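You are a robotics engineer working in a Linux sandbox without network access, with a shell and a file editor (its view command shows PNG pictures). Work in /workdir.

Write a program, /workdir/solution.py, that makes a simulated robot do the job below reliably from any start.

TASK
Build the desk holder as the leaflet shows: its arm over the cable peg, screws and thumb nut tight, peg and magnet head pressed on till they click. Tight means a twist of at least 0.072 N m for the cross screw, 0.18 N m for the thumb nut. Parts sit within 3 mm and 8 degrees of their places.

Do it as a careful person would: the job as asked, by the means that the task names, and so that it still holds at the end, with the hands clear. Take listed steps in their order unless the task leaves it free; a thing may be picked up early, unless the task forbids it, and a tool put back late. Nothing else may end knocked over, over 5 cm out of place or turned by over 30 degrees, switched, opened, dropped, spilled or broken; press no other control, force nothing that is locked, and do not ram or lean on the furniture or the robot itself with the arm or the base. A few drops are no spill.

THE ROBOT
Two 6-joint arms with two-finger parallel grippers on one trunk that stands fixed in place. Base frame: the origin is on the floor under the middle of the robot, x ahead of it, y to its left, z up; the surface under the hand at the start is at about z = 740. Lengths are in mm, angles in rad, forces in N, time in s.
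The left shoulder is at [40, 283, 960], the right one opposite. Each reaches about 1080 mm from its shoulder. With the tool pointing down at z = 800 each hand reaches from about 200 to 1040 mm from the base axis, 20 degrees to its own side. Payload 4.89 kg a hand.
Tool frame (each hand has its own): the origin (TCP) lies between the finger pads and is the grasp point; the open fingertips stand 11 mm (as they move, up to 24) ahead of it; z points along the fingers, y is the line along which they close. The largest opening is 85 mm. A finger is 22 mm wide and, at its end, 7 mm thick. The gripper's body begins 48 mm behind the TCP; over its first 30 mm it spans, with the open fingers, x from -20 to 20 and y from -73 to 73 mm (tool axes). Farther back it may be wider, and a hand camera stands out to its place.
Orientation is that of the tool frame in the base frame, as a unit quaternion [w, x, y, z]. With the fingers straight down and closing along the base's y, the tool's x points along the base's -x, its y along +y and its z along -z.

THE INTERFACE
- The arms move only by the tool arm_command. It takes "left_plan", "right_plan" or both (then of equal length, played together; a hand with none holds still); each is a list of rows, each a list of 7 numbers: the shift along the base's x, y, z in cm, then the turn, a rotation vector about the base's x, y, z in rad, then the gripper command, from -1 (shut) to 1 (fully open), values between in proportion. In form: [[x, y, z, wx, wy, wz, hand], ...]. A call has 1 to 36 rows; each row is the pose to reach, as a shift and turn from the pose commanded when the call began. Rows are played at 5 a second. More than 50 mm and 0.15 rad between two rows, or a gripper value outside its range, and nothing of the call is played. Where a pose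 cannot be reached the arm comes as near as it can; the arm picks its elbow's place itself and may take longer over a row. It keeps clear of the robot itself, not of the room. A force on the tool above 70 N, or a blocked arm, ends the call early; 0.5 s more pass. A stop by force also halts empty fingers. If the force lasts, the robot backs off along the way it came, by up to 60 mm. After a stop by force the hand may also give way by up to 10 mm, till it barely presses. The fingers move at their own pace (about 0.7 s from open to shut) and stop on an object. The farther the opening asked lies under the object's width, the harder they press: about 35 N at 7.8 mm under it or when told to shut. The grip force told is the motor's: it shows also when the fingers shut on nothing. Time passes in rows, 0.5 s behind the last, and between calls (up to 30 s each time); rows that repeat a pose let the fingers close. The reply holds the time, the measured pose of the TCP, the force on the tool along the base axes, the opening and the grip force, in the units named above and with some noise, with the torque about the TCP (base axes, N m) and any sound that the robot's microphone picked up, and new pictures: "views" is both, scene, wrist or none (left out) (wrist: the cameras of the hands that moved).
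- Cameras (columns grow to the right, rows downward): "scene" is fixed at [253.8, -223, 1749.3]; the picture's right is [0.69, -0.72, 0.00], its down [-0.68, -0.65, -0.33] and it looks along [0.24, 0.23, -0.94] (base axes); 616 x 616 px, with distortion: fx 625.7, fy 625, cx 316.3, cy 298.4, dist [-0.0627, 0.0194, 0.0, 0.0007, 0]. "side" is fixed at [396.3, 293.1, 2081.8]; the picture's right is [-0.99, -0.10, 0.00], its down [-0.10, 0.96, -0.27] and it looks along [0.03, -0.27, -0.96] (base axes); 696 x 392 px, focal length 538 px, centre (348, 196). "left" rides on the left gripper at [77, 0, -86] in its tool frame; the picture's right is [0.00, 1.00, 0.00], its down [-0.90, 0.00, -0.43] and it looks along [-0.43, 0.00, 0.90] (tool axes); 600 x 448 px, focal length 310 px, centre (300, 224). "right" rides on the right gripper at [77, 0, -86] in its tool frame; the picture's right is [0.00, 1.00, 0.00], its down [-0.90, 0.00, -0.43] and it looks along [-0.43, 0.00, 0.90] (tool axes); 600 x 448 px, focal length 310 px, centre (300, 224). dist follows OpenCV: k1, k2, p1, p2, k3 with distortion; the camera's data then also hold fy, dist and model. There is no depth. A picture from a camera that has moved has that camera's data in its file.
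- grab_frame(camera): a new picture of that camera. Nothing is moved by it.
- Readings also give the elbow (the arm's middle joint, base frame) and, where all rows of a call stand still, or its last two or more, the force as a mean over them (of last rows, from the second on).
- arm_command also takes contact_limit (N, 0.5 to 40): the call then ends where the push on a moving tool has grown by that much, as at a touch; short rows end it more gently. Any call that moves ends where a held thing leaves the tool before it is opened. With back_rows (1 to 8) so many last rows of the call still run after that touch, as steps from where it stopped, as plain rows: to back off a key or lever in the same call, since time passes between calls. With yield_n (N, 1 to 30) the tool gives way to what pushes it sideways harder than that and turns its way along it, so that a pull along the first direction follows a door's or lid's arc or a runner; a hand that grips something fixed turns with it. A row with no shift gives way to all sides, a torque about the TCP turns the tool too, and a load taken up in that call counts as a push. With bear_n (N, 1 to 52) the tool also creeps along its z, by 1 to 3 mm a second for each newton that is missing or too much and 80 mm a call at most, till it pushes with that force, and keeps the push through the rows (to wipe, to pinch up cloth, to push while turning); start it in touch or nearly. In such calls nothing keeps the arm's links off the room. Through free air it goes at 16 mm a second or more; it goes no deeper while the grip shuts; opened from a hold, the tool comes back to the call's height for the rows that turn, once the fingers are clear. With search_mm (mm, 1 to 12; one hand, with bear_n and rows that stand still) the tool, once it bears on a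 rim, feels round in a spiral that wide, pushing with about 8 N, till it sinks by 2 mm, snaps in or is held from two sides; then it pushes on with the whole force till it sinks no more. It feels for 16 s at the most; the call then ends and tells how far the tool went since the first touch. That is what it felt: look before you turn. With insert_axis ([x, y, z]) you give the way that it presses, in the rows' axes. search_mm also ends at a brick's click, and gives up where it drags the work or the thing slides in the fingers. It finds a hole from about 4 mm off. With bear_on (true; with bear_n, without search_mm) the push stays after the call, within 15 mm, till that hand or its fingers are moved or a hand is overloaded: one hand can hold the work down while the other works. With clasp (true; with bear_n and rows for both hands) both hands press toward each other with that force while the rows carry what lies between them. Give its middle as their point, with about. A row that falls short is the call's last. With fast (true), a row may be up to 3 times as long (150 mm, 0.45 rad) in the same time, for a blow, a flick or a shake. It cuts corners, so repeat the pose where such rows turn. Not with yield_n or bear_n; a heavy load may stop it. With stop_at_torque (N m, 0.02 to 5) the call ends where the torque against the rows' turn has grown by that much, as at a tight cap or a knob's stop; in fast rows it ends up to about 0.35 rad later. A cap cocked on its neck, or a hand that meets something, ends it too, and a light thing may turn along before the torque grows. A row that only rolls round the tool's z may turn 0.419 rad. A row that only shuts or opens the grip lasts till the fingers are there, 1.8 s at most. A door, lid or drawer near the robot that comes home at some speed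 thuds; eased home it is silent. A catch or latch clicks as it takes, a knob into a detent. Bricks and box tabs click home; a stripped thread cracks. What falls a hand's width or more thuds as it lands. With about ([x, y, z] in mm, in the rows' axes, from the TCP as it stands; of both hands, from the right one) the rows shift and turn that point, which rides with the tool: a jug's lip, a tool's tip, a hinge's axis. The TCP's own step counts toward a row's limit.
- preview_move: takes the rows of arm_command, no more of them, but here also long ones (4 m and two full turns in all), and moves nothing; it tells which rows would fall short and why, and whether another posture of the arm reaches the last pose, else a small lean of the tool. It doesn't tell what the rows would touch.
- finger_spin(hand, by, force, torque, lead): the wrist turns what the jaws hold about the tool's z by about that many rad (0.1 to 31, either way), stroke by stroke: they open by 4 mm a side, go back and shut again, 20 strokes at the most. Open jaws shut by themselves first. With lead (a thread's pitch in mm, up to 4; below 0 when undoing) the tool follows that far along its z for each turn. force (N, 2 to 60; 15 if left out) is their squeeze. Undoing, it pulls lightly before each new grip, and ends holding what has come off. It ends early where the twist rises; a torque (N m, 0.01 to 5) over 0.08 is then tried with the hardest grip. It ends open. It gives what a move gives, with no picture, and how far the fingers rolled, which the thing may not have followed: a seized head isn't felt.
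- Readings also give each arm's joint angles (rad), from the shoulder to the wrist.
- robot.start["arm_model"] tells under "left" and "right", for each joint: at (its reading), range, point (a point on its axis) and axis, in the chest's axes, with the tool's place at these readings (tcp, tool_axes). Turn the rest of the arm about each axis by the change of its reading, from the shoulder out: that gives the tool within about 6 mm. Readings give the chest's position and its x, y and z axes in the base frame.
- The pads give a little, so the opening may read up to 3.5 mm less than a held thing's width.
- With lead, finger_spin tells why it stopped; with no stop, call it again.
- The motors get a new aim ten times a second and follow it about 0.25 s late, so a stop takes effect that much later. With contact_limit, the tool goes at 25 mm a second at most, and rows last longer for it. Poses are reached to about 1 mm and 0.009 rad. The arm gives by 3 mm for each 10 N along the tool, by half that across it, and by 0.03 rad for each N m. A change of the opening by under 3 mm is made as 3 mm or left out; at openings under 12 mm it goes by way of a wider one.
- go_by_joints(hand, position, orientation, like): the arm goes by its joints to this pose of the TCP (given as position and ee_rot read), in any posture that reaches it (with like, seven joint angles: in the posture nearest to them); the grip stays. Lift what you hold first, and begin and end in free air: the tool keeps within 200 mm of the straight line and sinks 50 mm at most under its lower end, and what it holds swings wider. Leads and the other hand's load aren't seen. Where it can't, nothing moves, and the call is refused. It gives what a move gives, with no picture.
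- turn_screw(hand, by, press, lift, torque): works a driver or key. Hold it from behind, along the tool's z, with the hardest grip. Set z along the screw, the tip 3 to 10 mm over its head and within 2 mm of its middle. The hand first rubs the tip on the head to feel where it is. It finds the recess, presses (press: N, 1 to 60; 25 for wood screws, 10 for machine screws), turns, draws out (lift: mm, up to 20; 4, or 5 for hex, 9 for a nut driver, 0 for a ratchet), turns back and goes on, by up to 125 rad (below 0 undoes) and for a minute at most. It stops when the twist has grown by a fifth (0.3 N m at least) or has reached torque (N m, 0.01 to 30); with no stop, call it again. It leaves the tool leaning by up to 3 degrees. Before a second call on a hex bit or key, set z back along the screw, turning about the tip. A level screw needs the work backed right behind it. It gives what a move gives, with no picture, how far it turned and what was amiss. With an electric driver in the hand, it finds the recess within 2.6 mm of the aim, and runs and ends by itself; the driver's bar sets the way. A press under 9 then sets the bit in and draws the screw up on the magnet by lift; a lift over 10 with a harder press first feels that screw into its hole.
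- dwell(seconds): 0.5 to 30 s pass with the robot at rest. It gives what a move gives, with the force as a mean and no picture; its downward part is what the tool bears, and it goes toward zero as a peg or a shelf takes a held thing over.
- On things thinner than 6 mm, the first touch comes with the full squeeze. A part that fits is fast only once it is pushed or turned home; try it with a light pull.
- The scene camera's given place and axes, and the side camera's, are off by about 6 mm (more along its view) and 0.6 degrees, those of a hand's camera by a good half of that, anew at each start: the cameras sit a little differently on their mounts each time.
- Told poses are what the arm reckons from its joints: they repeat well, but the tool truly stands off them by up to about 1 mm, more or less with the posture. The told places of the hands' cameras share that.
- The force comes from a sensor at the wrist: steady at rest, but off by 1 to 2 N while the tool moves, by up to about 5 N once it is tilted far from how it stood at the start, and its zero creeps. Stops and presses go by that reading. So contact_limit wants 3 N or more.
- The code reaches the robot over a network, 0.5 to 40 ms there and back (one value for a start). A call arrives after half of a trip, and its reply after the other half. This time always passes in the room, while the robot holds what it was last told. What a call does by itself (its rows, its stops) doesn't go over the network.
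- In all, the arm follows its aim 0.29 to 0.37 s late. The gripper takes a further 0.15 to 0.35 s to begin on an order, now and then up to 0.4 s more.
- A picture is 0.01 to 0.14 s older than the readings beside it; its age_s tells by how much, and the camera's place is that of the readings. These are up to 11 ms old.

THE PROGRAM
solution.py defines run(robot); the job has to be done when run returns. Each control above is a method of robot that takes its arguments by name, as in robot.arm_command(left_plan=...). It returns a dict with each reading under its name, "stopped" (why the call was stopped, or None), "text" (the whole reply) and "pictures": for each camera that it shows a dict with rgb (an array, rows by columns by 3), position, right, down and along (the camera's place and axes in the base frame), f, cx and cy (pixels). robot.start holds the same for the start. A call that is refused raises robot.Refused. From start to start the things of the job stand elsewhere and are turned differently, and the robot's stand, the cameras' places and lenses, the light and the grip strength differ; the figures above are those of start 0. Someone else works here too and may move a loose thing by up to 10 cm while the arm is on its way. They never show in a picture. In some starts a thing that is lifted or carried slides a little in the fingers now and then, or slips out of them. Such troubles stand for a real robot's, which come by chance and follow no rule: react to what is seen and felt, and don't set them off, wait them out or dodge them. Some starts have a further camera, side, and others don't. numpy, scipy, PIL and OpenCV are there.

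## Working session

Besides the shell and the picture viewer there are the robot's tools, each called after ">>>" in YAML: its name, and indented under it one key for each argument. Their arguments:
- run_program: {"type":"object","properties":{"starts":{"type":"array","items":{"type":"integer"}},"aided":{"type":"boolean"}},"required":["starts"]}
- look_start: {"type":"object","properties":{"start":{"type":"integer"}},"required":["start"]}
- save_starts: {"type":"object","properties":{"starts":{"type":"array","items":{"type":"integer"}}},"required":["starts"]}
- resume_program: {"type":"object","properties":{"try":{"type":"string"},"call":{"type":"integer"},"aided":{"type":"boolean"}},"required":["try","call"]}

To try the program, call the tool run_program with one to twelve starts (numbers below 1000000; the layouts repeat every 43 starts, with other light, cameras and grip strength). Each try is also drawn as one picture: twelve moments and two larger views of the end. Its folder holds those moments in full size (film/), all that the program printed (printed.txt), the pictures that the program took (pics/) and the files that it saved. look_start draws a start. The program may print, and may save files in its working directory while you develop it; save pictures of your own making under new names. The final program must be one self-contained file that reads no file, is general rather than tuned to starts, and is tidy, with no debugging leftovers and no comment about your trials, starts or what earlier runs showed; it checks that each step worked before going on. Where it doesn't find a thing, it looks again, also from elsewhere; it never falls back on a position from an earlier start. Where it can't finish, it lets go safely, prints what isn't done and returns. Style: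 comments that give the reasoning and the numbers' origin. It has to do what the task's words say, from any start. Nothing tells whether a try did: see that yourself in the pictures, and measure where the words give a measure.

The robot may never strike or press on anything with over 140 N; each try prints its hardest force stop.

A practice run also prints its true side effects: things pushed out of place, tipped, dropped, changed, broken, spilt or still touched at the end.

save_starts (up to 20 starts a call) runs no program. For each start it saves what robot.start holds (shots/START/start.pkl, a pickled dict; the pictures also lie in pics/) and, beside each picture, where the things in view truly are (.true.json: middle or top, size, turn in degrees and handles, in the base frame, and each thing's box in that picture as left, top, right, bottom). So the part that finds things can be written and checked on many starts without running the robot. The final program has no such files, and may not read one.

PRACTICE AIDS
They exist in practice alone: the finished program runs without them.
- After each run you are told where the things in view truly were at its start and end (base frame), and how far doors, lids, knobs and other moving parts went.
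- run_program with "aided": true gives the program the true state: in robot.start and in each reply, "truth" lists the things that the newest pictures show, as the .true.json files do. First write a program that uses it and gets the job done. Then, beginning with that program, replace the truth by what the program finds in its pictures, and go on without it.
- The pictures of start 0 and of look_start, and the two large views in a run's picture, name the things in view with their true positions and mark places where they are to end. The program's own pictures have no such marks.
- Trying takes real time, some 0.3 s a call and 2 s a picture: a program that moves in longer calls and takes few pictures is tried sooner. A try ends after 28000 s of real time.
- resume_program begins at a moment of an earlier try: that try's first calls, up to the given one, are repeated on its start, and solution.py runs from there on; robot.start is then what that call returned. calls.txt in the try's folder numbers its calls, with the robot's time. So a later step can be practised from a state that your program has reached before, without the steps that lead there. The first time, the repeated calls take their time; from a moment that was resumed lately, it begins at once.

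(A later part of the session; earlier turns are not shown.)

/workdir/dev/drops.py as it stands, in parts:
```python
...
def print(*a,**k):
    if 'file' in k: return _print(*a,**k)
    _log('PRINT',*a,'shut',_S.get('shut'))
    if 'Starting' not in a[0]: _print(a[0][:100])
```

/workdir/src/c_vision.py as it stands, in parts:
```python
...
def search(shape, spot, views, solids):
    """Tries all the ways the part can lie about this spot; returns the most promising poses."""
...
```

```bash
cd /workdir && cat src/e_bench.py
```

```text
# ---------------------------------------------------------------- what is where, and how to get at it

@dataclass(eq=False)
class Part:
    name: str
    shape: Shape
    host: "Part"                # the part that it goes in or on
    seat: np.ndarray            # its pose there, in the host's frame
    entry: float                # how far above the seat it first meets the host
    lean: float                 # the most that the tool may lean while putting it there, in degrees
    loose: float = 0.0          # how far above the seat it stays till it is pressed or screwed down
    drop: float = 0.0           # how far above the seat it is let go, as the fingers have no more room
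    home: np.ndarray = None     # its rest on the pallet, for the parts that have one
    socket: float = 0.0         # how deep it stands in that rest, for the parts that can't stand by themselves
    pose: np.ndarray = None     # where it was last seen or left; None if that isn't known
    leads: list = field(default_factory=list)   # poses worth a look when it is missing
    misses: list = field(default_factory=list)  # poses at which it could not be gripped
    fitted: bool = False
    tight: bool = False

    @property
    def place(self):
        return self.host.pose @ self.seat

    @property
    def is_home(self):
        return self.is_over(self.home) and norm((self.pose - self.home)[:3, 3]) < 5

    def misses_at(self, pose):
        return sum(norm(apply(pose - missed, self.shape.middle)) < 10 for missed in self.misses)

    def is_over(self, place):
        """Whether it is thought to be at this place or straight above it."""
        return place is not None and self.pose is not None and norm((self.pose - place)[:2, 3]) < 10


@dataclass
class Plan:
    hand: Hand
    pose: np.ndarray        # of the part, spun about its own axis if it is round
    hold: np.ndarray        # the tool in the part's frame
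    grip: Grip
    opening: float
    goal: np.ndarray = None     # where the part goes
    final: bool = False         # to its seat, not just to a place where it can be gripped better
    failures: int = 0           # since the part was gripped


def lean_cost(degrees):
    return degrees / 3 + (degrees / 15) ** 2


class Bench:
    """Keeps track of the things, looks for them, and moves the hands among them."""

    def __init__(self, robot, base, parts):
        self.hands = [Hand(robot, name) for name in ("right", "left")]
        self.hand = self.hands[0]       # the one at work; the other one is parked
        self.base, self.parts = base, parts
        self.leaflet = box((175, 400), (-330, 370), (TABLE_Z, 260))     # anywhere in there, till it is seen
        self.load = self.held = None    # the part in the hand, and its pose in the tool frame

    def things(self, without=None):
        """All that stands on the bench.  A missing part might be in its rest after all."""
        poses = {part: part.home if part.pose is None else part.pose for part in self.parts
                 if part not in (without, self.load)}
        return ROOM + [self.leaflet] + [solid for part, pose in poses.items() if pose is not None
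                                        for solid in part.shape.at(pose)]

    def solids(self, without=None):
        return FLOORS + FIXTURES + self.things(without)

    def muted(self, views, part):
        """The views with the edges muted of all that is known apart from this part."""
        marks = [moved_samples(other.pose, other.shape.marks) for other in [self.base] + self.parts
                 if other is not part and other.pose is not None]
        solids = self.solids(part) + BASE.at(self.base.pose) + PRINT + RIM
        return [view.muted(solids, np.vstack(marks)) for view in views]

    # ------------------------------------------------------------ moving

    @staticmethod
    def room(hand, tool, opening, solids):
        """How much more than their due gap the fingertips, and the rest of hand and wrist, keep from the solids."""
        points, gaps = gripper_skin(round(opening))
        pieces = np.array_split(apply(tool, points), 3)     # fewer solids are near each, which is faster
        spare = np.concatenate([distances(solids, piece, 24) for piece in pieces]) - gaps
        wrist = distances(solids, hand.posture(tool).links, 100).min() - 68
        return spare[gaps < 1].min(), min(spare[gaps > 1].min(), wrist)

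    def open_above(self, hand, tool, opening, solids):
        """Whether the hand can come straight down to this pose."""
        return all(min(self.room(hand, raised(tool, height), opening, solids)) > 0
                   for height in (6, 14, 25, 40, 60, 85, 115, 150, 190))

    def travel(self, target):
        """Goes up, across and down, no higher than needed, so that a part that slips doesn't fall far."""
        hand, solids = self.hand, self.solids()
        if self.gap(target, solids) < -1:
            raise NoWay("there is no room for the hand")
        for stops in self.routes(hand.tool, target):
            across = stops[:1] + [pose for a, b in zip(stops, stops[1:]) for pose in hand.way(a, b, 15, 0.2)]
            gaps = np.array([self.gap(tool, solids) for tool in across])
            # Near its ends the way may be as narrow as the ends themselves are.
            due = 2 * np.arange(len(gaps)) - 2
            roomy = (gaps >= np.clip(np.minimum(gaps[0] + due, gaps[-1] + due[::-1]), -1, 12)).all()
            stops = [stop for stop in stops if min(norm(stop - end) for end in (hand.tool, target)) > 1] + [target]
            if roomy and hand.reaches(stops):
                break
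        else:
            raise NoWay("there is no way for the hand")
        hand.trim(turning=True)
        stop = hand.move(*stops, **(dict(step=25, contact_limit=9) if self.load else dict(step=55, fast=True)))
        if stop or norm((hand.tool - target)[:3, 3]) > 6:
            raise Retry(stop or "the hand fell short of its aim")

    def arrive(self, target, opening):
        """Takes the empty hand to the target and to this opening.  On the way the jaws have the narrower one."""
        if opening < self.hand.jaw:
            self.hand.set_jaw(opening)
        self.travel(target)
        if abs(self.hand.opening - opening) > 2:
            self.hand.set_jaw(opening)

    def routes(self, start, target):
        """Ways from over the start to over the target, the lowest first."""
        lowest = min(start[2, 3], target[2, 3]) + min(norm((target - start)[:2, 3]), 25)
        # Till the column is fitted it may have been moved, so the empty hand stays over its height.
        if not self.load and any(part.shape is COLUMN and not part.fitted for part in self.parts):
            lowest = max(lowest, 170)
        run = (target - start)[:3, 3]
        if self.load and run[2] > 60:       # a load climbs on a ramp; dropped from high at the edge, it might be lost
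            for short, rise in itertools.product((50, 80, 110), (10, 40)):
                if norm(run[:2]) > short + 30:
                    yield [raised(start, rise), shift(-short * unit(run * (1, 1, 0))) @ target, target]
        for by_middle, step in ((False, 15), (True, 60)):
            for height in np.arange(lowest, max(lowest, 435) + 1, step):
                first, last = (raised(pose, max(height - pose[2, 3], 0)) for pose in (start, target))
                yield [first, *self.detour(first, last), last] if by_middle else [first, last]

    @staticmethod
    def detour(start, target):
        """Where the robot's own body bars the straight way, the hand goes by the pallet's middle and turns there."""
        return [from_attitude((60, 0, max(pose[2, 3], 300)), attitude(pose)) for pose in (start, target)]

    def gap(self, tool, solids):
        gap = min(self.room(self.hand, tool, self.hand.opening, solids))
        if self.load:
            gap = min(gap, distances(solids, apply(tool @ self.held, self.load.shape.skin)).min() - 2)
        return gap

    def park(self):
        if norm((self.hand.tool - self.hand.parking)[:3, 3]) > 10:
            self.travel(self.hand.parking)

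    def try_hand(self, hand, tool, rise=0):
        """Puts this hand to work if it can come down to this pose from so far above."""
        if hand is not self.hand:
            self.park()
        stops = [raised(tool, rise), tool]
        if not (hand.reaches(stops) or hand.reaches(self.detour(hand.tool, stops[0]) + stops)):
            return False
        self.hand = hand
        if not hand.camera.sightings:
            self.calibrate()
        return True

    def effort(self, hand, tool):
        """The cost of choosing this hand and pose: strain, a change of hands, a long turn."""
        posture = hand.posture(tool)
        return posture.strain + (abs(posture.spin - hand.posture(hand.tool).spin) if hand is self.hand else 8)

    # ------------------------------------------------------------ looking

    def get_ready(self):
        """Finds the pallet from high up, then all that lies on it."""
        first, second = self.hands
        for hand in (second, first):
            # 400 is over all that stands on the bench and keeps the wrist under the shelf.
            hand.move(raised(hand.tool, 400 - hand.tool[2, 3]), *([hand.parking] if hand is second else []))
        for x, y in ((480, 0), (400, 100), (400, -150), (560, 100), (560, -150)):
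            first.move(shift(x, y, 400) @ turn(Y, 10) @ DOWN)
            view = first.look()
            if first.camera.find_pallet(view):
                break
        else:
            raise GiveUp("the pallet was not found")
        first.camera.learn(view)
        for part in self.parts:
            part.pose = part.home
        self.calibrate()
        second.camera.pallet = second.camera.first_guess = first.camera.first_guess
        self.survey()

    def look(self):
        view = self.hand.look()
        self.hand.camera.learn(view)
        return view

    @staticmethod
    def viewpoint(point, distance, slant, bearing):
        """The tool's pose for a picture of the point, which then shows 10 degrees above its middle.

        The camera looks along the bearing, slanting by so many degrees from the vertical.
        """
        camera = shift(point) @ turn(Z, bearing) @ turn(Y, -slant) @ shift(0, 0, distance)
        return camera @ turn(Y, 25.5 - 10) @ DOWN @ shift(-CAMERA)

    def calibrate(self):
        """Shows the labels to the hand's camera from the front and from both sides."""
        side = self.hand.side
        for point, slant, bearing in (((-30, 60 * side, 0), 22, 80 * side), ((-40, 0, 0), -5, 0),
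                                      ((0, 0, 0), 28, 0), ((-30, -60 * side, 0), 22, -80 * side)):
            tool = self.viewpoint(point, 380, slant, bearing)
            if self.hand.reaches([tool]):
                self.travel(tool)
                self.look()
        if len(self.hand.camera.sightings) < 8:
            raise GiveUp("the labels on the pallet were not found")

    def go_to_one_of(self, choices, opening, spare):
        """Takes a hand to the cheapest of these (cost, pose) that it has reach and this much spare room for."""
        solids = self.solids()
        ranked = [(cost + self.effort(hand, tool), hand, tool) for hand in self.hands for cost, tool in choices]
        for cost, hand, tool in sorted(ranked, key=lambda choice: choice[0]):
            jaws = {opening, min(opening, hand.jaw)}
            if (cost < np.inf and all(min(self.room(hand, tool, jaw, solids)) > spare for jaw in jaws)
                    and self.open_above(hand, tool, opening, solids) and self.try_hand(hand, tool)):
                with suppress(NoWay):
                    self.arrive(tool, opening)
                    return tool
        raise Retry("there is no room for the hand")

    def view_of(self, point, distance, slant, bearings=None):
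        """Takes a picture of the point, as nearly as room and reach allow from there and from one of the bearings."""
        screens = [solid for solid in RESTS + self.things() if distances([solid], np.array([point]))[0] > 3]
        choices = []
        for bearing, farther, steeper in itertools.product(range(-180, 180, 30), (0, 50, 110, 200), (0, 18)):
            tool = self.viewpoint(point, distance + farther, slant - steeper, bearing)
            aside = min(abs(wrap(np.radians(bearing - wanted))) for wanted in bearings) if bearings else 0
            screened = hidden(screens, np.array([point]), apply(tool, CAMERA), 2.5)[0]
            choices.append((12 * aside + farther / 8 + steeper / 3 + 12 * screened * (distance < 300), tool))
        self.go_to_one_of(choices, WIDE, 15)
        return self.look()

    def views_of(self, point, distances_=(190, 170)):
        """Close pictures of the point from different sides."""
        views, bearings = [], None
        for distance in distances_:
            views.append(self.view_of(point, distance, 36, bearings))
            used = [np.arctan2(*(point - view.eye)[1::-1]) for view in views]
            bearings = [b for b in range(-180, 180, 30) if np.abs(wrap(np.radians(b) - used)).min() > 1.5]
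        return views

    def survey(self, bearing=0):
        """Looks over the whole bench for the leaflet and the parts that are missing."""
        side = self.hand.side
        views = [self.view_of((x, y * side, 0), 430, slant, [bearing])
                 for x, y, slant in ((-90, 190, -5), (120, 170, 18), (120, -170, 18), (-90, -190, -5))]
        for view in views:
            view.place()
        self.leaflet = find_leaflet(views) or self.leaflet
        for part in sorted(self.parts, key=lambda part: -norm(part.shape.size)):
            if part.pose is None:
                fits = self.candidates(part, views)
                part.leads = [found.pose for found in fits]
                if fits and fits[0].share > 0.35:
                    part.pose = part.leads.pop(0)

    def candidates(self, part, views):
        """Up to three fits at the likeliest places in these views, best first.  A clear find ends the search."""
        views, solids, fits = self.muted(views, part), self.solids(part), []
        for spot in likely_spots(part.shape, views, self.things(part)):
            seeing = sorted((view for view in views if view.shows(spot[None])[0]), key=lambda v: norm(v.eye - spot))
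            if seeing and (found := fit_about(part.shape, spot, seeing, solids)):
                fits.append(found)
                if found.share > 0.55 and found.merit > 60:
                    break
        fits.sort(key=lambda found: -found.merit / np.sqrt(found.length + 30))
        middles = [apply(found.pose, part.shape.middle) for found in fits]
        return [found for k, found in enumerate(fits)
                if found.share > 0.27 and all(norm(middles[k] - other) > 8 for other in middles[:k])][:3]

    def leads(self, part):
        """The poses at which the part may be, the likeliest first.  As they run out, it looks for more."""
        yield part.pose
        yield from part.leads
        yield part.home
        for bearing in (0, 60, -60):
            part.pose = None
            self.survey(bearing)
            yield from [part.pose] + part.leads + [part.place]
            for point in grid([40 - 2 * bearing], (0, 200, -200), [0]):
                yield from (found.pose for found in self.candidates(part, self.views_of(point, (250, 250))))

    def locate(self, part):
        """Finds the part's pose from close by.  Returns the share of its outline that shows, or 0 if in doubt."""
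        for count, part.pose in enumerate(pose for pose in self.leads(part) if pose is not None):
            views = self.views_of(apply(part.pose, part.shape.middle), np.add((240, 160), part.shape.size[2] / 2))
            self.check_others(part, views)
            if found := self.inspect(part, views):
                part.pose, part.leads = found.pose, []
                if part.shape is SCREW and not part.is_home:    # too small and shiny to be measured from there
                    if not (found := self.inspect(part, self.views_of(apply(part.pose, SCREW.middle), [115] * 3))):
                        return 0
                    part.pose = found.pose
                return found.share
            if count == 0:      # it has most likely rolled or been put somewhere near
                part.leads[:0] = [found.pose for found in self.candidates(part, views)]
        part.pose = None
        raise GiveUp(f"the {part.name} was not found")

    def inspect(self, part, views):
        """The part's fit at about the place where it is thought to be, or None if it isn't there."""
        shape, solids = part.shape, self.solids(part)
        if part.is_over(part.home):
            rock = 0.03 if shape is DRIVER else 0       # the driver leans in its bore, on its tip
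            play = 0.2 if shape in (DRIVER, SCREW) else 3
            found = fit(shape, part.home, views, solids, (play, play, 0, rock, rock, 0.05), frame=part.home)
            if found.share > max(0.4, bare_mouth(found.pose, views) - 0.12):
                return found
        muted = self.muted(views, part)
        fits = [fit_about(shape, apply(part.pose, shape.showy), muted, solids, [part.pose])]
        if part.is_over(part.place):
            # It may have come to rest anywhere on the way down to its seat; the driver, leaning in a screw's recess.
            guesses = itertools.product(np.arange(0, part.entry + 3, 5), range(0, shape.symmetry or 1, 12),
                                        tilts(*range(-20, 21, 4)) if shape is DRIVER else tilts(0))
            fits += [fit(shape, raised(part.place, up) @ turn(Z, spin) @ tilt, muted, solids, (2, 2, 3, 0.1, 0.1, 0.2))
                     for up, spin, tilt in guesses]
        if not (found := max(filter(None, fits), key=Fit.rank, default=None)):
            return None
        # A screw mirrors its surroundings and shows less of its outline.  Many vain tries at a place add doubt.
        doubt = 0.05 * max(part.misses_at(found.pose) - 2, 0)
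        least = max(0.33, bare_mouth(found.pose, views) - 0.32) if shape is SCREW else 0.38
        return found if found.share > least + doubt else None

    def check_others(self, part, views):
        """Makes sure that the loose parts about this one are still where they were."""
        for other in self.parts:
            if other is not part and other.home is None and other.pose is not None and not other.fitted:
                found = fit(other.shape, other.pose, views, self.solids(other), (2, 2, 2, 0.1, 0.1, 0.1))
                if found.length > 150 and found.share < 0.25 and norm((other.pose - part.pose)[:2, 3]) < 220:
                    other.pose = None
                    self.survey()

    # ------------------------------------------------------------ planning a grip

    @staticmethod
    def holds(part):
        """The proper ways to hold the part, with the tool pointing more or less down: (cost, pose, hold, grip)."""
        shape = part.shape
        for grip in shape.grips:
            for spin, lean in itertools.product(range(0, 360, 180 if grip.flat else 15), LEANS):
                # The pads reach less far past the grip point when the tool leans, as their corners dip.
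                past = grip.past if abs(lean) < 20 else min(grip.past, 6)
                hold = shift(grip.point) @ turn(Y, lean) @ DOWN @ shift(0, 0, past - finger_reach(grip.width))
                pose = part.pose
                if shape.symmetry:
                    hold = grip.spin(spin) @ hold
                else:
                    pose = pose @ turn(Z, spin)
                tool = pose @ hold
                slant = degrees_between(tool[:3, 2], -Z)
                # Seen end on, the driver's handle hides its shaft.
                end_on = shape is DRIVER and degrees_between(unit(apply(hold, CAMERA) - grip.point), Z) < 12
                if slant < 68 and abs(tool[2, 1]) < 0.55 and not end_on:
                    # A weight beside the line between the pads makes the part swivel in them.
                    lever = abs(np.cross(apply(pose, shape.balance) - apply(pose, grip.point), Z) @ tool[:3, 1])
                    cost = grip.cost + lean_cost(slant) + 30 * abs(tool[2, 1]) + lever * (not grip.flat)
                    yield cost, pose, hold, grip

    @staticmethod
    def pinches(part):
        """Makeshift holds from above, across the part's middle as it lies.  It may turn in them."""
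        middle, found = apply(part.pose, part.shape.middle), []
        for spin in range(0, 360, 15):
            frame = inv(part.pose) @ shift(middle) @ turn(Z, spin) @ DOWN
            skin = apply(inv(frame), part.shape.skin)
            low, high = np.percentile(skin[np.abs(skin[:, 0]) < 11], (0, 100), axis=0)
            frame, (_, width, height) = frame @ shift((low + high) * (0, 0.5, 0.5)), high - low
            found.append((frame, Grip(tuple(frame[:3, 3]), width, min(height / 2 - 0.9, 5), give=min(width - 3, 12))))
        narrowest = min(grip.width for _, grip in found)
        for (frame, grip), lean in itertools.product(found, (0, -20, 20, -35, 35)):
            if grip.width < narrowest + 8:
                # A leaning tool stays higher, as its corners dip.
                hold = frame @ turn(Y, lean) @ shift(0, 0, grip.past - abs(lean) / 25 - finger_reach(grip.width))
                yield 10 + 3 * (grip.width - narrowest) + lean_cost(abs(lean)), part.pose, hold, grip

    def picks(self, holds):
        """Each of these holds for each hand that reaches it, as (cost, plan)."""
        for (cost, pose, hold, grip), hand in itertools.product(holds, self.hands):
            if (effort := self.effort(hand, pose @ hold)) < np.inf:
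                # Where room is short, the fingers open less, or take the part nearer to one of their sides.
                for slack, aside in itertools.product((14, 7), (0, -5, 5, -8.5, 8.5)):
                    yield (cost + effort + 5 * (slack < 14) + aside ** 2 / 5,
                           Plan(hand, pose, hold @ shift(aside, 0, 0), grip, grip.width + slack))

    def free_places(self, part, count=3):
        """Places on the mat with room for the part and the hand, those near the part first."""
        places = grid(range(-120, 121, 20), range(-270, 271, 20), [5])
        free = distances(FIXTURES + self.things(part), places, 200) - min(norm(part.shape.size[:2]) / 2, 35)
        tall = distances(self.things(part), places + 110 * Z, 130)
        near = apply(self.hand.tool @ self.held if self.load else part.pose, part.shape.middle)
        merit = 4 * np.minimum(free, 30) + tall - norm(places - near, axis=1) / 6 - np.abs(places[:, 0]) / 8
        chosen = []
        while len(chosen) < count:
            chosen.append(places[merit.argmax()] * (1, 1, 0))
            merit[norm(places - chosen[-1], axis=1) < 90] = -np.inf
        return chosen

    def free_poses(self, part, rest, count=3):
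        """Poses (cost, pose) in which the part lies on the mat in this rest, turned any way that it has room for."""
        things, rest = FIXTURES + self.things(part), part.shape.grounded(rest)
        for (rank, place), spin in itertools.product(enumerate(self.free_places(part, count)), range(0, 360, 30)):
            pose = shift(place) @ turn(Z, spin) @ rest
            skin = apply(pose, part.shape.skin)
            if (free := distances(things, skin, 70).min()) > 5:
                overhang = distances([PALLET], skin * (1, 1, 0)).max()
                yield 4 * rank + max(part.shape.size.max() / 3 - free, 0) + overhang, pose

    def stopovers(self, part, rests):
        """Goals (cost, pose, final) at free places on the mat, in each of these (cost, rest)."""
        return [(cost + more, pose, False) for cost, rest in rests for more, pose in self.free_poses(part, rest)]

    def plan_fitting(self, part):
        """Plans to take the part to its seat; else to stand it upright, or to turn it half of the way there."""
        goals = [(0, raised(part.place, part.drop) @ spin, True) for spin in part.shape.spins]
        goals += [(30, part.home @ spin, False) for spin in part.shape.spins if part.socket]
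        rests = [(60, np.eye(4))] * (not part.socket)
        rests += [(200, rest) for rest in tilts(90, -90) if degrees_between(part.pose[:3, 2], Z) > 110]
        return self.plan(part, self.holds(part), goals + self.stopovers(part, rests))

    def plan_clearing(self, part):
        """Plans to move the part, as it lies, to where there is more room."""
        return self.plan(part, [*self.holds(part), *self.pinches(part)], self.stopovers(part, [(0, part.pose)]))

    def plan(self, part, holds, goals):
        """The best pair of a hold and a goal that a hand can carry out, or None."""
        others = self.solids(part)
        barred = []     # hands, each with a pose that it can't get to; poses much like it aren't tried again
        for plan in self.ranked_plans(part, list(self.picks(holds)), goals, others):
            ends = [(pose @ plan.hold, pose) for pose in (plan.pose, plan.goal)]
            if any(hand is plan.hand and norm((tool - other) * (1, 1, 1, 0.01)) < 0.1
                   for tool, _ in ends for hand, other in barred):
                continue
            for tool, pose in ends:
                if not (self.open_above(plan.hand, tool, plan.opening, others + part.shape.at(pose))
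                        and self.try_hand(plan.hand, tool, rise=130)):
                    barred.append((plan.hand, tool))
                    break
            else:
                return plan
            if len(barred) > 60:
                break
        return None

    def ranked_plans(self, part, picks, goals, others):
        """The pairs of a grip and a goal that have room at both ends, the cheapest first.

        The check for room is slow, so a pair is only checked once the rest of its cost has its turn.
        """
        if not picks or not goals:
            return
        pick_costs, holds, poses = map(np.array, zip(*((cost, plan.hold, plan.pose) for cost, plan in picks)))
        goal_costs, places, finals = map(np.array, zip(*goals))
        slants = degrees_between(holds[:, :3, 2], -places[:, 2, :3].T)
        turns = degrees_between(poses[:, :3, 1], places[:, :3, 1].T)
        costs = pick_costs[:, None] + goal_costs + lean_cost(slants) + turns / 100
        steepest = [[0 if plan.grip.makeshift else part.lean + 1] for _, plan in picks]
        pairs = np.argwhere(slants < np.where(finals, steepest, 68))
        pairs = pairs[costs[tuple(pairs.T)].argsort()].tolist()
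        at_pick, at_goal, ready = {}, {}, []
        for pair in pairs + [None]:
            while ready and (pair is None or ready[0][0] <= costs[pair[0], pair[1]]):
                _, pick, goal = heapq.heappop(ready)
                yield replace(picks[pick][1], goal=places[goal], final=finals[goal])
            if pair is None:
                return
            pick, goal = pair
            plan = picks[pick][1]
            key = plan.hand, plan.opening, plan.hold.tobytes(), goal
            if pick not in at_pick and at_goal.get(key) != np.inf:
                at_pick[pick] = self.tightness(plan, plan.pose, others)
                if at_pick[pick] < np.inf and min(self.room(plan.hand, plan.pose @ plan.hold, plan.opening,
                                                            part.shape.at(plan.pose))) < 0:
                    at_pick[pick] = np.inf
            if key not in at_goal and at_pick[pick] < np.inf:
                strain = plan.hand.posture(places[goal] @ plan.hold).strain
                at_goal[key] = strain + (strain < np.inf and self.tightness(plan, places[goal], others))
            if (cost := costs[pick, goal] + at_pick.get(pick, 0) + at_goal.get(key, 0)) < np.inf:
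                heapq.heappush(ready, (cost, pick, goal))

    def tightness(self, plan, pose, others):
        """The cost of little room around the grip on a part with this pose; inf where there is none."""
        tool = pose @ plan.hold
        tips, rest = self.room(plan.hand, tool, plan.opening, others)
        shut = plan.grip.width + (2 if pose[2, 2] > 0.99 else -plan.grip.give)      # a tube is as wide as its screw
        if min(tips, rest) < 0 or min(self.room(plan.hand, tool, shut, others)) < 0:
            return np.inf
        return 3 * max(1 - tips, 0) + 2 * max(6 - rest, 0)
```

```bash
cd /workdir && cat dev/log.py && cat lg && ls runs/043_start87 | head -80 && grep -n "measure" runs/043_start87/log.txt | tail -20
```

```text
# ======== dev logging ========
import pickle as _pk, time as _time, traceback as _tb
_LOG=open('log.txt','w'); _S={'t':0,'truth':{},'n':0}
np.set_printoptions(suppress=True,precision=2,linewidth=200)
def _log(*a): print('%5.0f'%_S['t'],*a,file=_LOG,flush=True)
def _show(T,sh=None):
    if T is None: return 'None'
    p=T[:3,3] if sh is None else apply(T,sh.middle)
    return '(%.1f %.1f %.1f t%.1f y%.1f)'%(*p,degrees_between(T[:3,2],Z),np.degrees(np.arctan2(T[1,0],T[0,0])))
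def _att(T):
    a=np.degrees(attitude(T)); return '[%.0f %.0f %.0f lean %.0f %.0f spin %.0f]'%(*T[:3,3],*a)
def _f(x):
    if isinstance(x,Fit): return 'fit%s s%.2f m%d'%(_show(x.pose),x.share,x.merit)
    if isinstance(x,Plan): return 'plan %s pick%s put%s open%d grip%s/%s final=%d'%(x.hand.name,_att(x.pose@x.hold),_att(x.goal@x.hold),x.opening,np.round(x.grip.point),'%.1f w%.1f a%.1f'%(x.grip.past,x.grip.width,apply(inv(x.hold),x.grip.point)[0]),x.final)
    if isinstance(x,Part): return x.name
    if isinstance(x,View): return 'v%d'%x.n
    if isinstance(x,np.ndarray) and x.shape==(4,4): return _show(x)
    if isinstance(x,(list,tuple)): return '['+' '.join(map(_f,x))+']'
    if isinstance(x,float): return '%.2f'%x
    return '' if callable(x) else str(x)
def _wrap(cls,name,args=True,extra=None):
    f=getattr(cls,name)
    def g(self,*a,**k):
        try: r=f(self,*a,**k)
        except (Retry,GiveUp) as e: _log('!!',name,type(e).__name__,str(e)[:200],'v%d'%_S['n'],_f(_FL[-4:]) if name=='measure' else ''); raise
        _log(name,_f(a if args is True else a[:args]),'->',_f(r),extra(self) if extra else ''); return r
    setattr(cls,name,g)
class _Spy:
    def __init__(s,r): s.r=r; s.start=r.start; s.Refused=r.Refused; s.k=0
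    def __getattr__(s,n):
        def f(**k):
            r=getattr(s.r,n)(**k); s.k+=1; _S['k']=s.k; _S['t']=r.get('t',_S['t']); _S['last']=r.get('truth')
            ex=[l[:330] for l in r['text'].split('\n') if not l.startswith(('left_','right_','chest','t:','every row','stops so far')) and 'joints allow' not in l]
            if n=='preview_move' and ex: _log('   preview',ex[0][:130])
            elif n not in('grab_frame','preview_move','dwell') and (ex or 'bear_n' in k or n!='arm_command'):
                h=k.get('hand') or ('left' if 'left_plan' in k else 'right')
                _log('   #%d'%s.k,n[:9],{a:b for a,b in k.items() if 'plan' not in a and n=='arm_command'},'p',r[h+'_position'],'F',r[h+'_ft_force'],'T',r[h+'_torque'][2],'w',r[h+'_gripper_width'],['touch' if 'changed by as much' in e else e.split('; the commanded')[0].replace('the right tool went since the first touch','went') for e in ex])
            return r
        return f
_take=Camera.take
def _take2(self,picture,tool,opening):
    v=_take(self,picture,tool,opening); _S['n']+=1; v.n=_S['n']; _S['seen']=_S['last']
    _pk.dump(dict(picture={**picture,'rgb':None},png=cv2.imencode('.png',picture['rgb'])[1],call=_S['k'],hand=_S['job'].hand.name,opening=opening,pallet=self.pallet,error=self.error,mount=self.told_mount,cast=self.cast,truth=_S['last'],poses=[p.pose for p in _S['job'].parts],base=_S['job'].base.pose,held=_S['job'].held,leaflet=(_S['job'].leaflet.pose,_S['job'].leaflet.half)),open('v%d.pkl'%v.n,'wb'))
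    return v
Camera.take=_take2
_init=Job.__init__
def _init2(self,r): _S['job']=self; _init(self,r)
Job.__init__=_init2
_hi=Hand.home_in
def _hi2(self,target,*a,**k):
    r=_hi(self,target,*a,**k); _log('   home_in err',(self.tool-target)[:3,3],rotation_vector(self.tool@inv(target))*1e3); return r
Hand.home_in=_hi2
_ch=Job.check_hold
def _ch2(self,view,*a,**k):
    b=self.held; r=_ch(self,view,*a,**k); _log('check_hold',_f(view),'d',(self.held-b)[:3,3],np.degrees(rotation_vector(self.held@inv(b))),_f(r)); return r
Job.check_hold=_ch2
_at=Job.attempt
def _at2(self,name,*a):
    _log('=====',name,'#%d'%_S.get('k',0),'cpu %.0f'%_time.process_time()); return _at(self,name,*a)
Job.attempt=_at2
_wrap(Bench,'calibrate',extra=lambda s:(s.hand.name,len(s.hand.camera.sightings),s.hand.camera.pallet[:3,3],s.hand.camera.unknowns[:3]))
_wrap(Bench,'survey',extra=lambda s:_show(s.leaflet.pose))
for _n,_a in (('candidates',1),('plan',1)): _wrap(Bench,_n,_a,lambda s:'v%d'%_S['n'])
_wrap(Job,'pick',1,lambda s:'v%d %s w%.1f'%(_S['n'],_show(s.load.pose),s.hand.opening))
for _n,_a in (('lower',0),('set_down',0)): _wrap(Job,_n,_a)
_fit=fit; _FL=[]
def fit(*a,**k):
    r=_fit(*a,**k); _FL.append(r); del _FL[:-40]; return r
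_wrap(Job,'track',True,lambda s:_f(_FL[-2:] if _FL[-1].pose[2,3]>1 else _FL[-1:]))
_me=Job.measure
def _me2(self,p):
    n=_S['n']; r=_me(self,p)
    if _S['n']>n: F=_FL[-32:-1] if r<99 else _FL[-31:]; _log('measure [%s] -> %.2f'%(p.name,r),_f([max(F[:4],key=lambda f:f.merit),max(F[4:],key=lambda f:f.merit)]),'v%d'%_S['n'],_tr(p))
    return r
Job.measure=_me2
def _tr(p):
    P=inv(_S['job'].hand.camera.pallet)
    return 'true'+''.join('(%.0f %.0f %.0f t%d)'%(*apply(P,t['centre']),t['tilt']) for t in _S['seen'] or [] if t['name'].endswith(p.name))
_in=Bench.inspect
def _in2(self,p,v):
    r=_in(self,p,v); _log('inspect [%s] ->'%p.name,r and 'mid%s s%.2f'%(_show(r.pose,p.shape),r.share),'v%d'%_S['n'],_tr(p)); return r
Bench.inspect=_in2
_ft=find_tip
def find_tip(v,t):
    r=_ft(v,t); _log('find_tip',_f(v),r,'held',_S['job'].held[:3,3]); return r
_wrap(Hand,'feel',0,lambda s:s.tool[:3,3])
_sk=Hand.skill
def _sk2(self,name,**k):
    r=_sk(self,name,**k); j=_S['job']
    if name=='turn_screw': _log('   screw in tool',apply(inv(self.tool),j.driver.place[:3,3]),_att(self.tool))
    return r
Hand.skill=_sk2
_print=print
def print(*a,**k):
    if 'file' not in k: _log('PRINT',*a); a=[str(x)[:110] for x in a]
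    _print(*a,**k)
_run=run
def run(robot):
    try: _run(_Spy(robot))
    except Exception: _log(_tb.format_exc()); print(_tb.format_exc()[-700:])
    _log('end cpu %.0f'%_time.process_time())
#!/bin/bash
# lg RUN START FROM [N] [WIDTH] [EXCLUDE]
sed -n "/$3/,\$p" /workdir/runs/$1_start$2/log.txt | grep -v -E "home_in|PRINT|feel|survey|bear_n': 4|'touch'${6:+|$6}" | sed "s/arm_comma //; s/'contact_limit'/cl/; s/'insert_axis': \[0, 0, -1\]/ax/; s/ -> None//; s/stopped in row [0-9]* (\w* hand): //; s/-> plan //; s/ hand would fall short//; s/it sank and bears again, or is held from two sides/sank/" | cut -c1-${5:-170} | awk '{k=substr($0,7,40)} k!=p{print} {p=k}' | head -${4:-40}
calls.txt
film
film.png
log.txt
pics
printed.txt
solution.py
v1.pkl
v10.pkl
v11.pkl
v12.pkl
v13.pkl
v14.pkl
v15.pkl
v16.pkl
v17.pkl
v18.pkl
v19.pkl
v2.pkl
v20.pkl
v21.pkl
v22.pkl
v23.pkl
v24.pkl
v25.pkl
v26.pkl
v27.pkl
v28.pkl
v29.pkl
v3.pkl
v30.pkl
v31.pkl
v32.pkl
v33.pkl
v34.pkl
v35.pkl
v36.pkl
v37.pkl
v38.pkl
v39.pkl
v4.pkl
v40.pkl
v41.pkl
v42.pkl
v43.pkl
v5.pkl
v6.pkl
v7.pkl
v8.pkl
v9.pkl
27:  105 measure [cable peg] -> inf [fit(12.2 1.1 8.5 t0.1 y-0.0) s0.32 m57 fit(12.5 1.5 8.3 t7.5 y0.0) s0.71 m357] v15 true(12 2 21 t12)
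36:  148 measure [cable peg] -> 7.02 [fit(11.7 0.6 9.1 t0.4 y-0.1) s0.71 m360 fit(12.4 0.5 9.0 t2.9 y-0.0) s0.78 m412] v20 true(11 0 22 t3)
43:  174 measure [cable peg] -> 0.52 [fit(12.1 0.3 2.5 t0.2 y-0.1) s0.78 m399 fit(12.2 0.4 2.6 t0.7 y-0.1) s0.78 m406] v22 true(12 0 15 t0)
59:  257 measure [column] -> -0.20 [fit(65.5 0.3 8.8 t0.0 y-0.0) s0.75 m877 fit(65.6 0.3 8.6 t0.1 y-0.0) s0.76 m883] v29 true(65 0 73 t0)
74:  316 measure [column] -> 0.23 [fit(65.7 0.8 9.2 t0.1 y0.0) s0.73 m818 fit(65.7 0.9 9.2 t0.1 y0.1) s0.73 m819] v35 true(65 1 73 t0)
76:  325 measure [screw] -> 0.42 [fit(65.5 29.9 8.4 t0.0 y0.1) s0.56 m98 fit(65.4 29.7 8.4 t0.2 y0.1) s0.60 m110] v37 true(-20 170 20 t0)(65 29 16 t0)
93:  399 measure [screw] -> -5.25 [fit(65.4 -27.9 4.1 t0.0 y-0.2) s0.34 m28 fit(65.8 -28.2 2.7 t0.2 y-0.2) s0.43 m42] v43 true(62 -30 18 t75)(65 29 16 t0)
```

```bash
cd /workdir && grep -h "measure \[screw\]" runs/03[2-9]_*/log.txt runs/04*/log.txt | python3 -c "
import sys,re
import numpy as np
R=[]
for l in sys.stdin:
    m=re.search(r'-> (\S+) .*?s([\d.]+) m(\d+).*?s([\d.]+) m(\d+)',l)
    R.append([float(x) for x in m.groups()]+[l.strip()])
loose=np.array([r[:5] for r in R if -1.5<r[0]<3]); tight=np.array([r[:5] for r in R if r[0]<=-1.5])
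print(len(loose),len(tight))
for A in (loose,tight):
    print(np.percentile(A,[0,1,5,50,95,100],axis=0).round(2))
for r in R:
    if r[0]>3 or r[0]<-4.8 or -3<r[0]<-1 or max(r[1],r[3])<0.42: print(r[5][:200])
"; sed -n 76,100p runs/043_start87/log.txt | cut -c1-200; cat /tmp/m.py
```

```text
150 93
[[ -1.3    0.41  39.     0.43  45.  ]
 [ -0.72   0.44  42.47   0.47  45.98]
 [ -0.45   0.48  50.45   0.5   57.45]
 [  0.2    0.57  99.     0.58 101.  ]
 [  1.13   0.65 123.     0.66 127.1 ]
 [  1.67   0.69 134.     0.68 136.  ]]
[[ -5.25   0.34  28.     0.4   42.  ]
 [ -5.11   0.4   39.04   0.43  42.92]
 [ -4.77   0.44  47.8    0.46  51.8 ]
 [ -3.84   0.56  82.     0.56  90.  ]
 [ -2.83   0.64 119.4    0.64 122.4 ]
 [ -1.79   0.73 127.     0.74 127.  ]]
2358 measure [screw] -> -5.10 [fit(66.0 -28.7 2.9 t0.0 y0.2) s0.51 m69 fit(65.6 -28.6 4.2 t0.3 y0.2) s0.46 m69] v184 true(65 -29 11 t0)(65 29 11 t0)
257 measure [screw] -> -2.26 [fit(65.5 28.5 5.7 t0.0 y-0.0) s0.46 m68 fit(65.2 28.4 6.5 t0.4 y-0.0) s0.52 m83] v34 true(-19 170 19 t0)(66 29 15 t0)
1221 measure [screw] -> -2.64 [fit(64.6 -28.8 5.4 t0.0 y-0.3) s0.44 m60 fit(64.7 -28.8 3.7 t0.0 y-0.3) s0.43 m50] v77 true(65 -29 11 t0)(65 29 11 t0)
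1054 measure [screw] -> -2.60 [fit(64.8 -29.0 5.4 t0.0 y-0.5) s0.53 m87 fit(64.9 -28.6 4.1 t0.4 y-0.5) s0.54 m92] v57 true(65 -28 11 t0)(65 30 11 t0)
978 measure [screw] -> -5.07 [fit(65.8 29.0 2.9 t0.0 y0.0) s0.56 m80 fit(65.6 29.5 3.5 t0.5 y0.0) s0.55 m76] v57 true(66 -29 12 t0)(66 29 12 t0)
1001 measure [screw] -> -2.96 [fit(64.7 29.9 5.0 t0.1 y0.5) s0.51 m83 fit(64.7 29.4 4.8 t0.3 y0.5) s0.53 m90] v61 true(65 -29 11 t0)(65 29 11 t0)
973 measure [screw] -> -2.05 [fit(65.1 -29.6 6.0 t0.0 y-0.3) s0.41 m53 fit(65.2 -29.6 4.4 t0.4 y-0.3) s0.43 m56] v57 true(65 -29 11 t0)(65 29 11 t0)
1229 measure [screw] -> -5.03 [fit(64.3 -28.6 3.0 t0.0 y-0.3) s0.48 m60 fit(64.9 -28.6 2.7 t0.4 y-0.3) s0.46 m53] v79 true(65 -29 11 t0)(65 29 12 t0)
981 measure [screw] -> -1.79 [fit(64.1 -28.2 6.2 t0.0 y-0.2) s0.45 m64 fit(64.5 -27.9 3.1 t0.3 y-0.2) s0.51 m68] v64 true(65 -28 11 t0)(65 30 11 t0)
1008 measure [screw] -> -4.84 [fit(64.9 -29.0 3.2 t0.0 y-0.1) s0.53 m74 fit(64.9 -29.1 4.1 t0.3 y-0.1) s0.56 m97] v53 true(65 -29 12 t0)(65 29 12 t0)
345 measure [screw] -> -1.30 [fit(64.8 -28.5 6.7 t0.0 y-0.1) s0.63 m111 fit(65.1 -28.5 6.4 t0.5 y-0.0) s0.65 m117] v38 true(65 -28 15 t0)(65 30 15 t0)
1029 measure [screw] -> -4.51 [fit(64.5 -29.1 3.5 t0.0 y-0.2) s0.41 m44 fit(63.0 -32.2 9.2 t0.2 y-0.2) s0.40 m50] v57 true(65 -29 11 t0)(65 29 11 t0)
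399 measure [screw] -> -5.25 [fit(65.4 -27.9 4.1 t0.0 y-0.2) s0.34 m28 fit(65.8 -28.2 2.7 t0.2 y-0.2) s0.43 m42] v43 true(62 -30 18 t75)(65 29 16 t0)
  325 measure [screw] -> 0.42 [fit(65.5 29.9 8.4 t0.0 y0.1) s0.56 m98 fit(65.4 29.7 8.4 t0.2 y0.1) s0.60 m110] v37 true(-20 170 20 t0)(65 29 16 t0)
  325 ===== cock #236 cpu 63
  332 inspect [screw] -> mid(-19.9 170.2 19.0 t0.0 y-0.0) s0.56 v39 true(-20 170 20 t0)(65 29 16 t0)
  332 plan [screw] -> plan right pick[-20 161 44 lean 25 -0 spin 90] put[63 -37 42 lean 24 -6 spin 75] open23 grip[ 0  0 12]/3.0 w9.2 a0.0 final=1 v39
  344 feel [] -> [1.37 0.03] [-20.25 160.95  66.81]
  348    home_in err [-0.24  0.21 -0.39] [-3.32  4.59 -1.83]
  352 pick [screw] -> None v40 (-19.9 170.2 12.0 t0.0 y90.0) w9.2
  372 check_hold v41 d [0.   0.02 0.  ] [-0.  0.  0.] fit(65.9 -27.6 28.4 t0.1 y75.2) s0.37 m23
  375 feel [] -> [1.31 0.05] [ 63.75 -36.23  59.97]
  375 track [column [v41]] -> None [fit(40.3 0.7 0.0 t0.0 y0.1) s0.61 m287 fit(65.4 1.1 9.0 t0.0 y-0.1) s0.77 m251]
  378    home_in err [ 0.18 -0.17  0.25] [-0.39  2.52  3.16]
  380 lower [] -> -0.46 
  384    #269 arm_comma {'bear_n': 3, 'insert_axis': [0, 0, -1]} p [495.7, -73.5, 791.3] F [0.7, 1.3, 2.2] T 0.07 w 9.2 []
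  386    #270 arm_comma {'bear_n': 3, 'insert_axis': [0, 0, -1]} p [495.6, -73.6, 791.4] F [0.8, 1.6, 1.9] T 0.07 w 9.2 []
  390 INJECT
  390 ===== setting the second screw in #273 cpu 69
  399 track [column [v42 v43]] -> None [fit(40.3 1.1 0.0 t0.0 y-0.1) s0.81 m729 fit(65.5 1.2 9.0 t0.0 y-0.2) s0.66 m961]
  399 measure [screw] -> -5.25 [fit(65.4 -27.9 4.1 t0.0 y-0.2) s0.34 m28 fit(65.8 -28.2 2.7 t0.2 y-0.2) s0.43 m42] v43 true(62 -30 18 t75)(65 29 16 t0)
  399 PRINT The desk holder is built.
  399 ===== taking the hand away #282 cpu 70
  403 end cpu 70
_st=Job.steps
def _cock(self,p,deg,force):
    self.put_on(p); h=self.hand; pose=h.tool@self.held
    a=np.radians(deg)*h.tool[:3,1]
    if degrees_between((screw_motion(np.r_[0,0,0,a])@h.tool)[:3,2],-Z)<degrees_between(h.tool[:3,2],-Z): a=-a
    h.move(turned_about(apply(pose,(0,0,1.5)),np.r_[0,0,0,a])@h.tool,step=1)
    if force: h.press(force); h.press(force)
    h.move(raised(h.tool,-1*bool(force))); self.release(); _log('INJECT')
_do=Job.draw_out
def _do2(self):
    global PULL
    if self.load is self.peg and not _S.get('once') and self.peg.is_over(self.peg.place) and _S.get('inj'): PULL=-9; _S['once']=1
    try: _do(self)
    finally: PULL=1.5
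Job.draw_out=_do2
def _st2(self):
    s=_st(self)
    return s[:1]+[('cock',lambda:(_cock(self,self.peg,12,10),_S.update(inj=1)))]+s[1:3]+[('cock',lambda:_cock(self,self.screws[0],14,0))]+s[3:4]+[('cock',lambda:_cock(self,self.screws[1],14,3))]+s[4:5]
Job.steps=_st2
```

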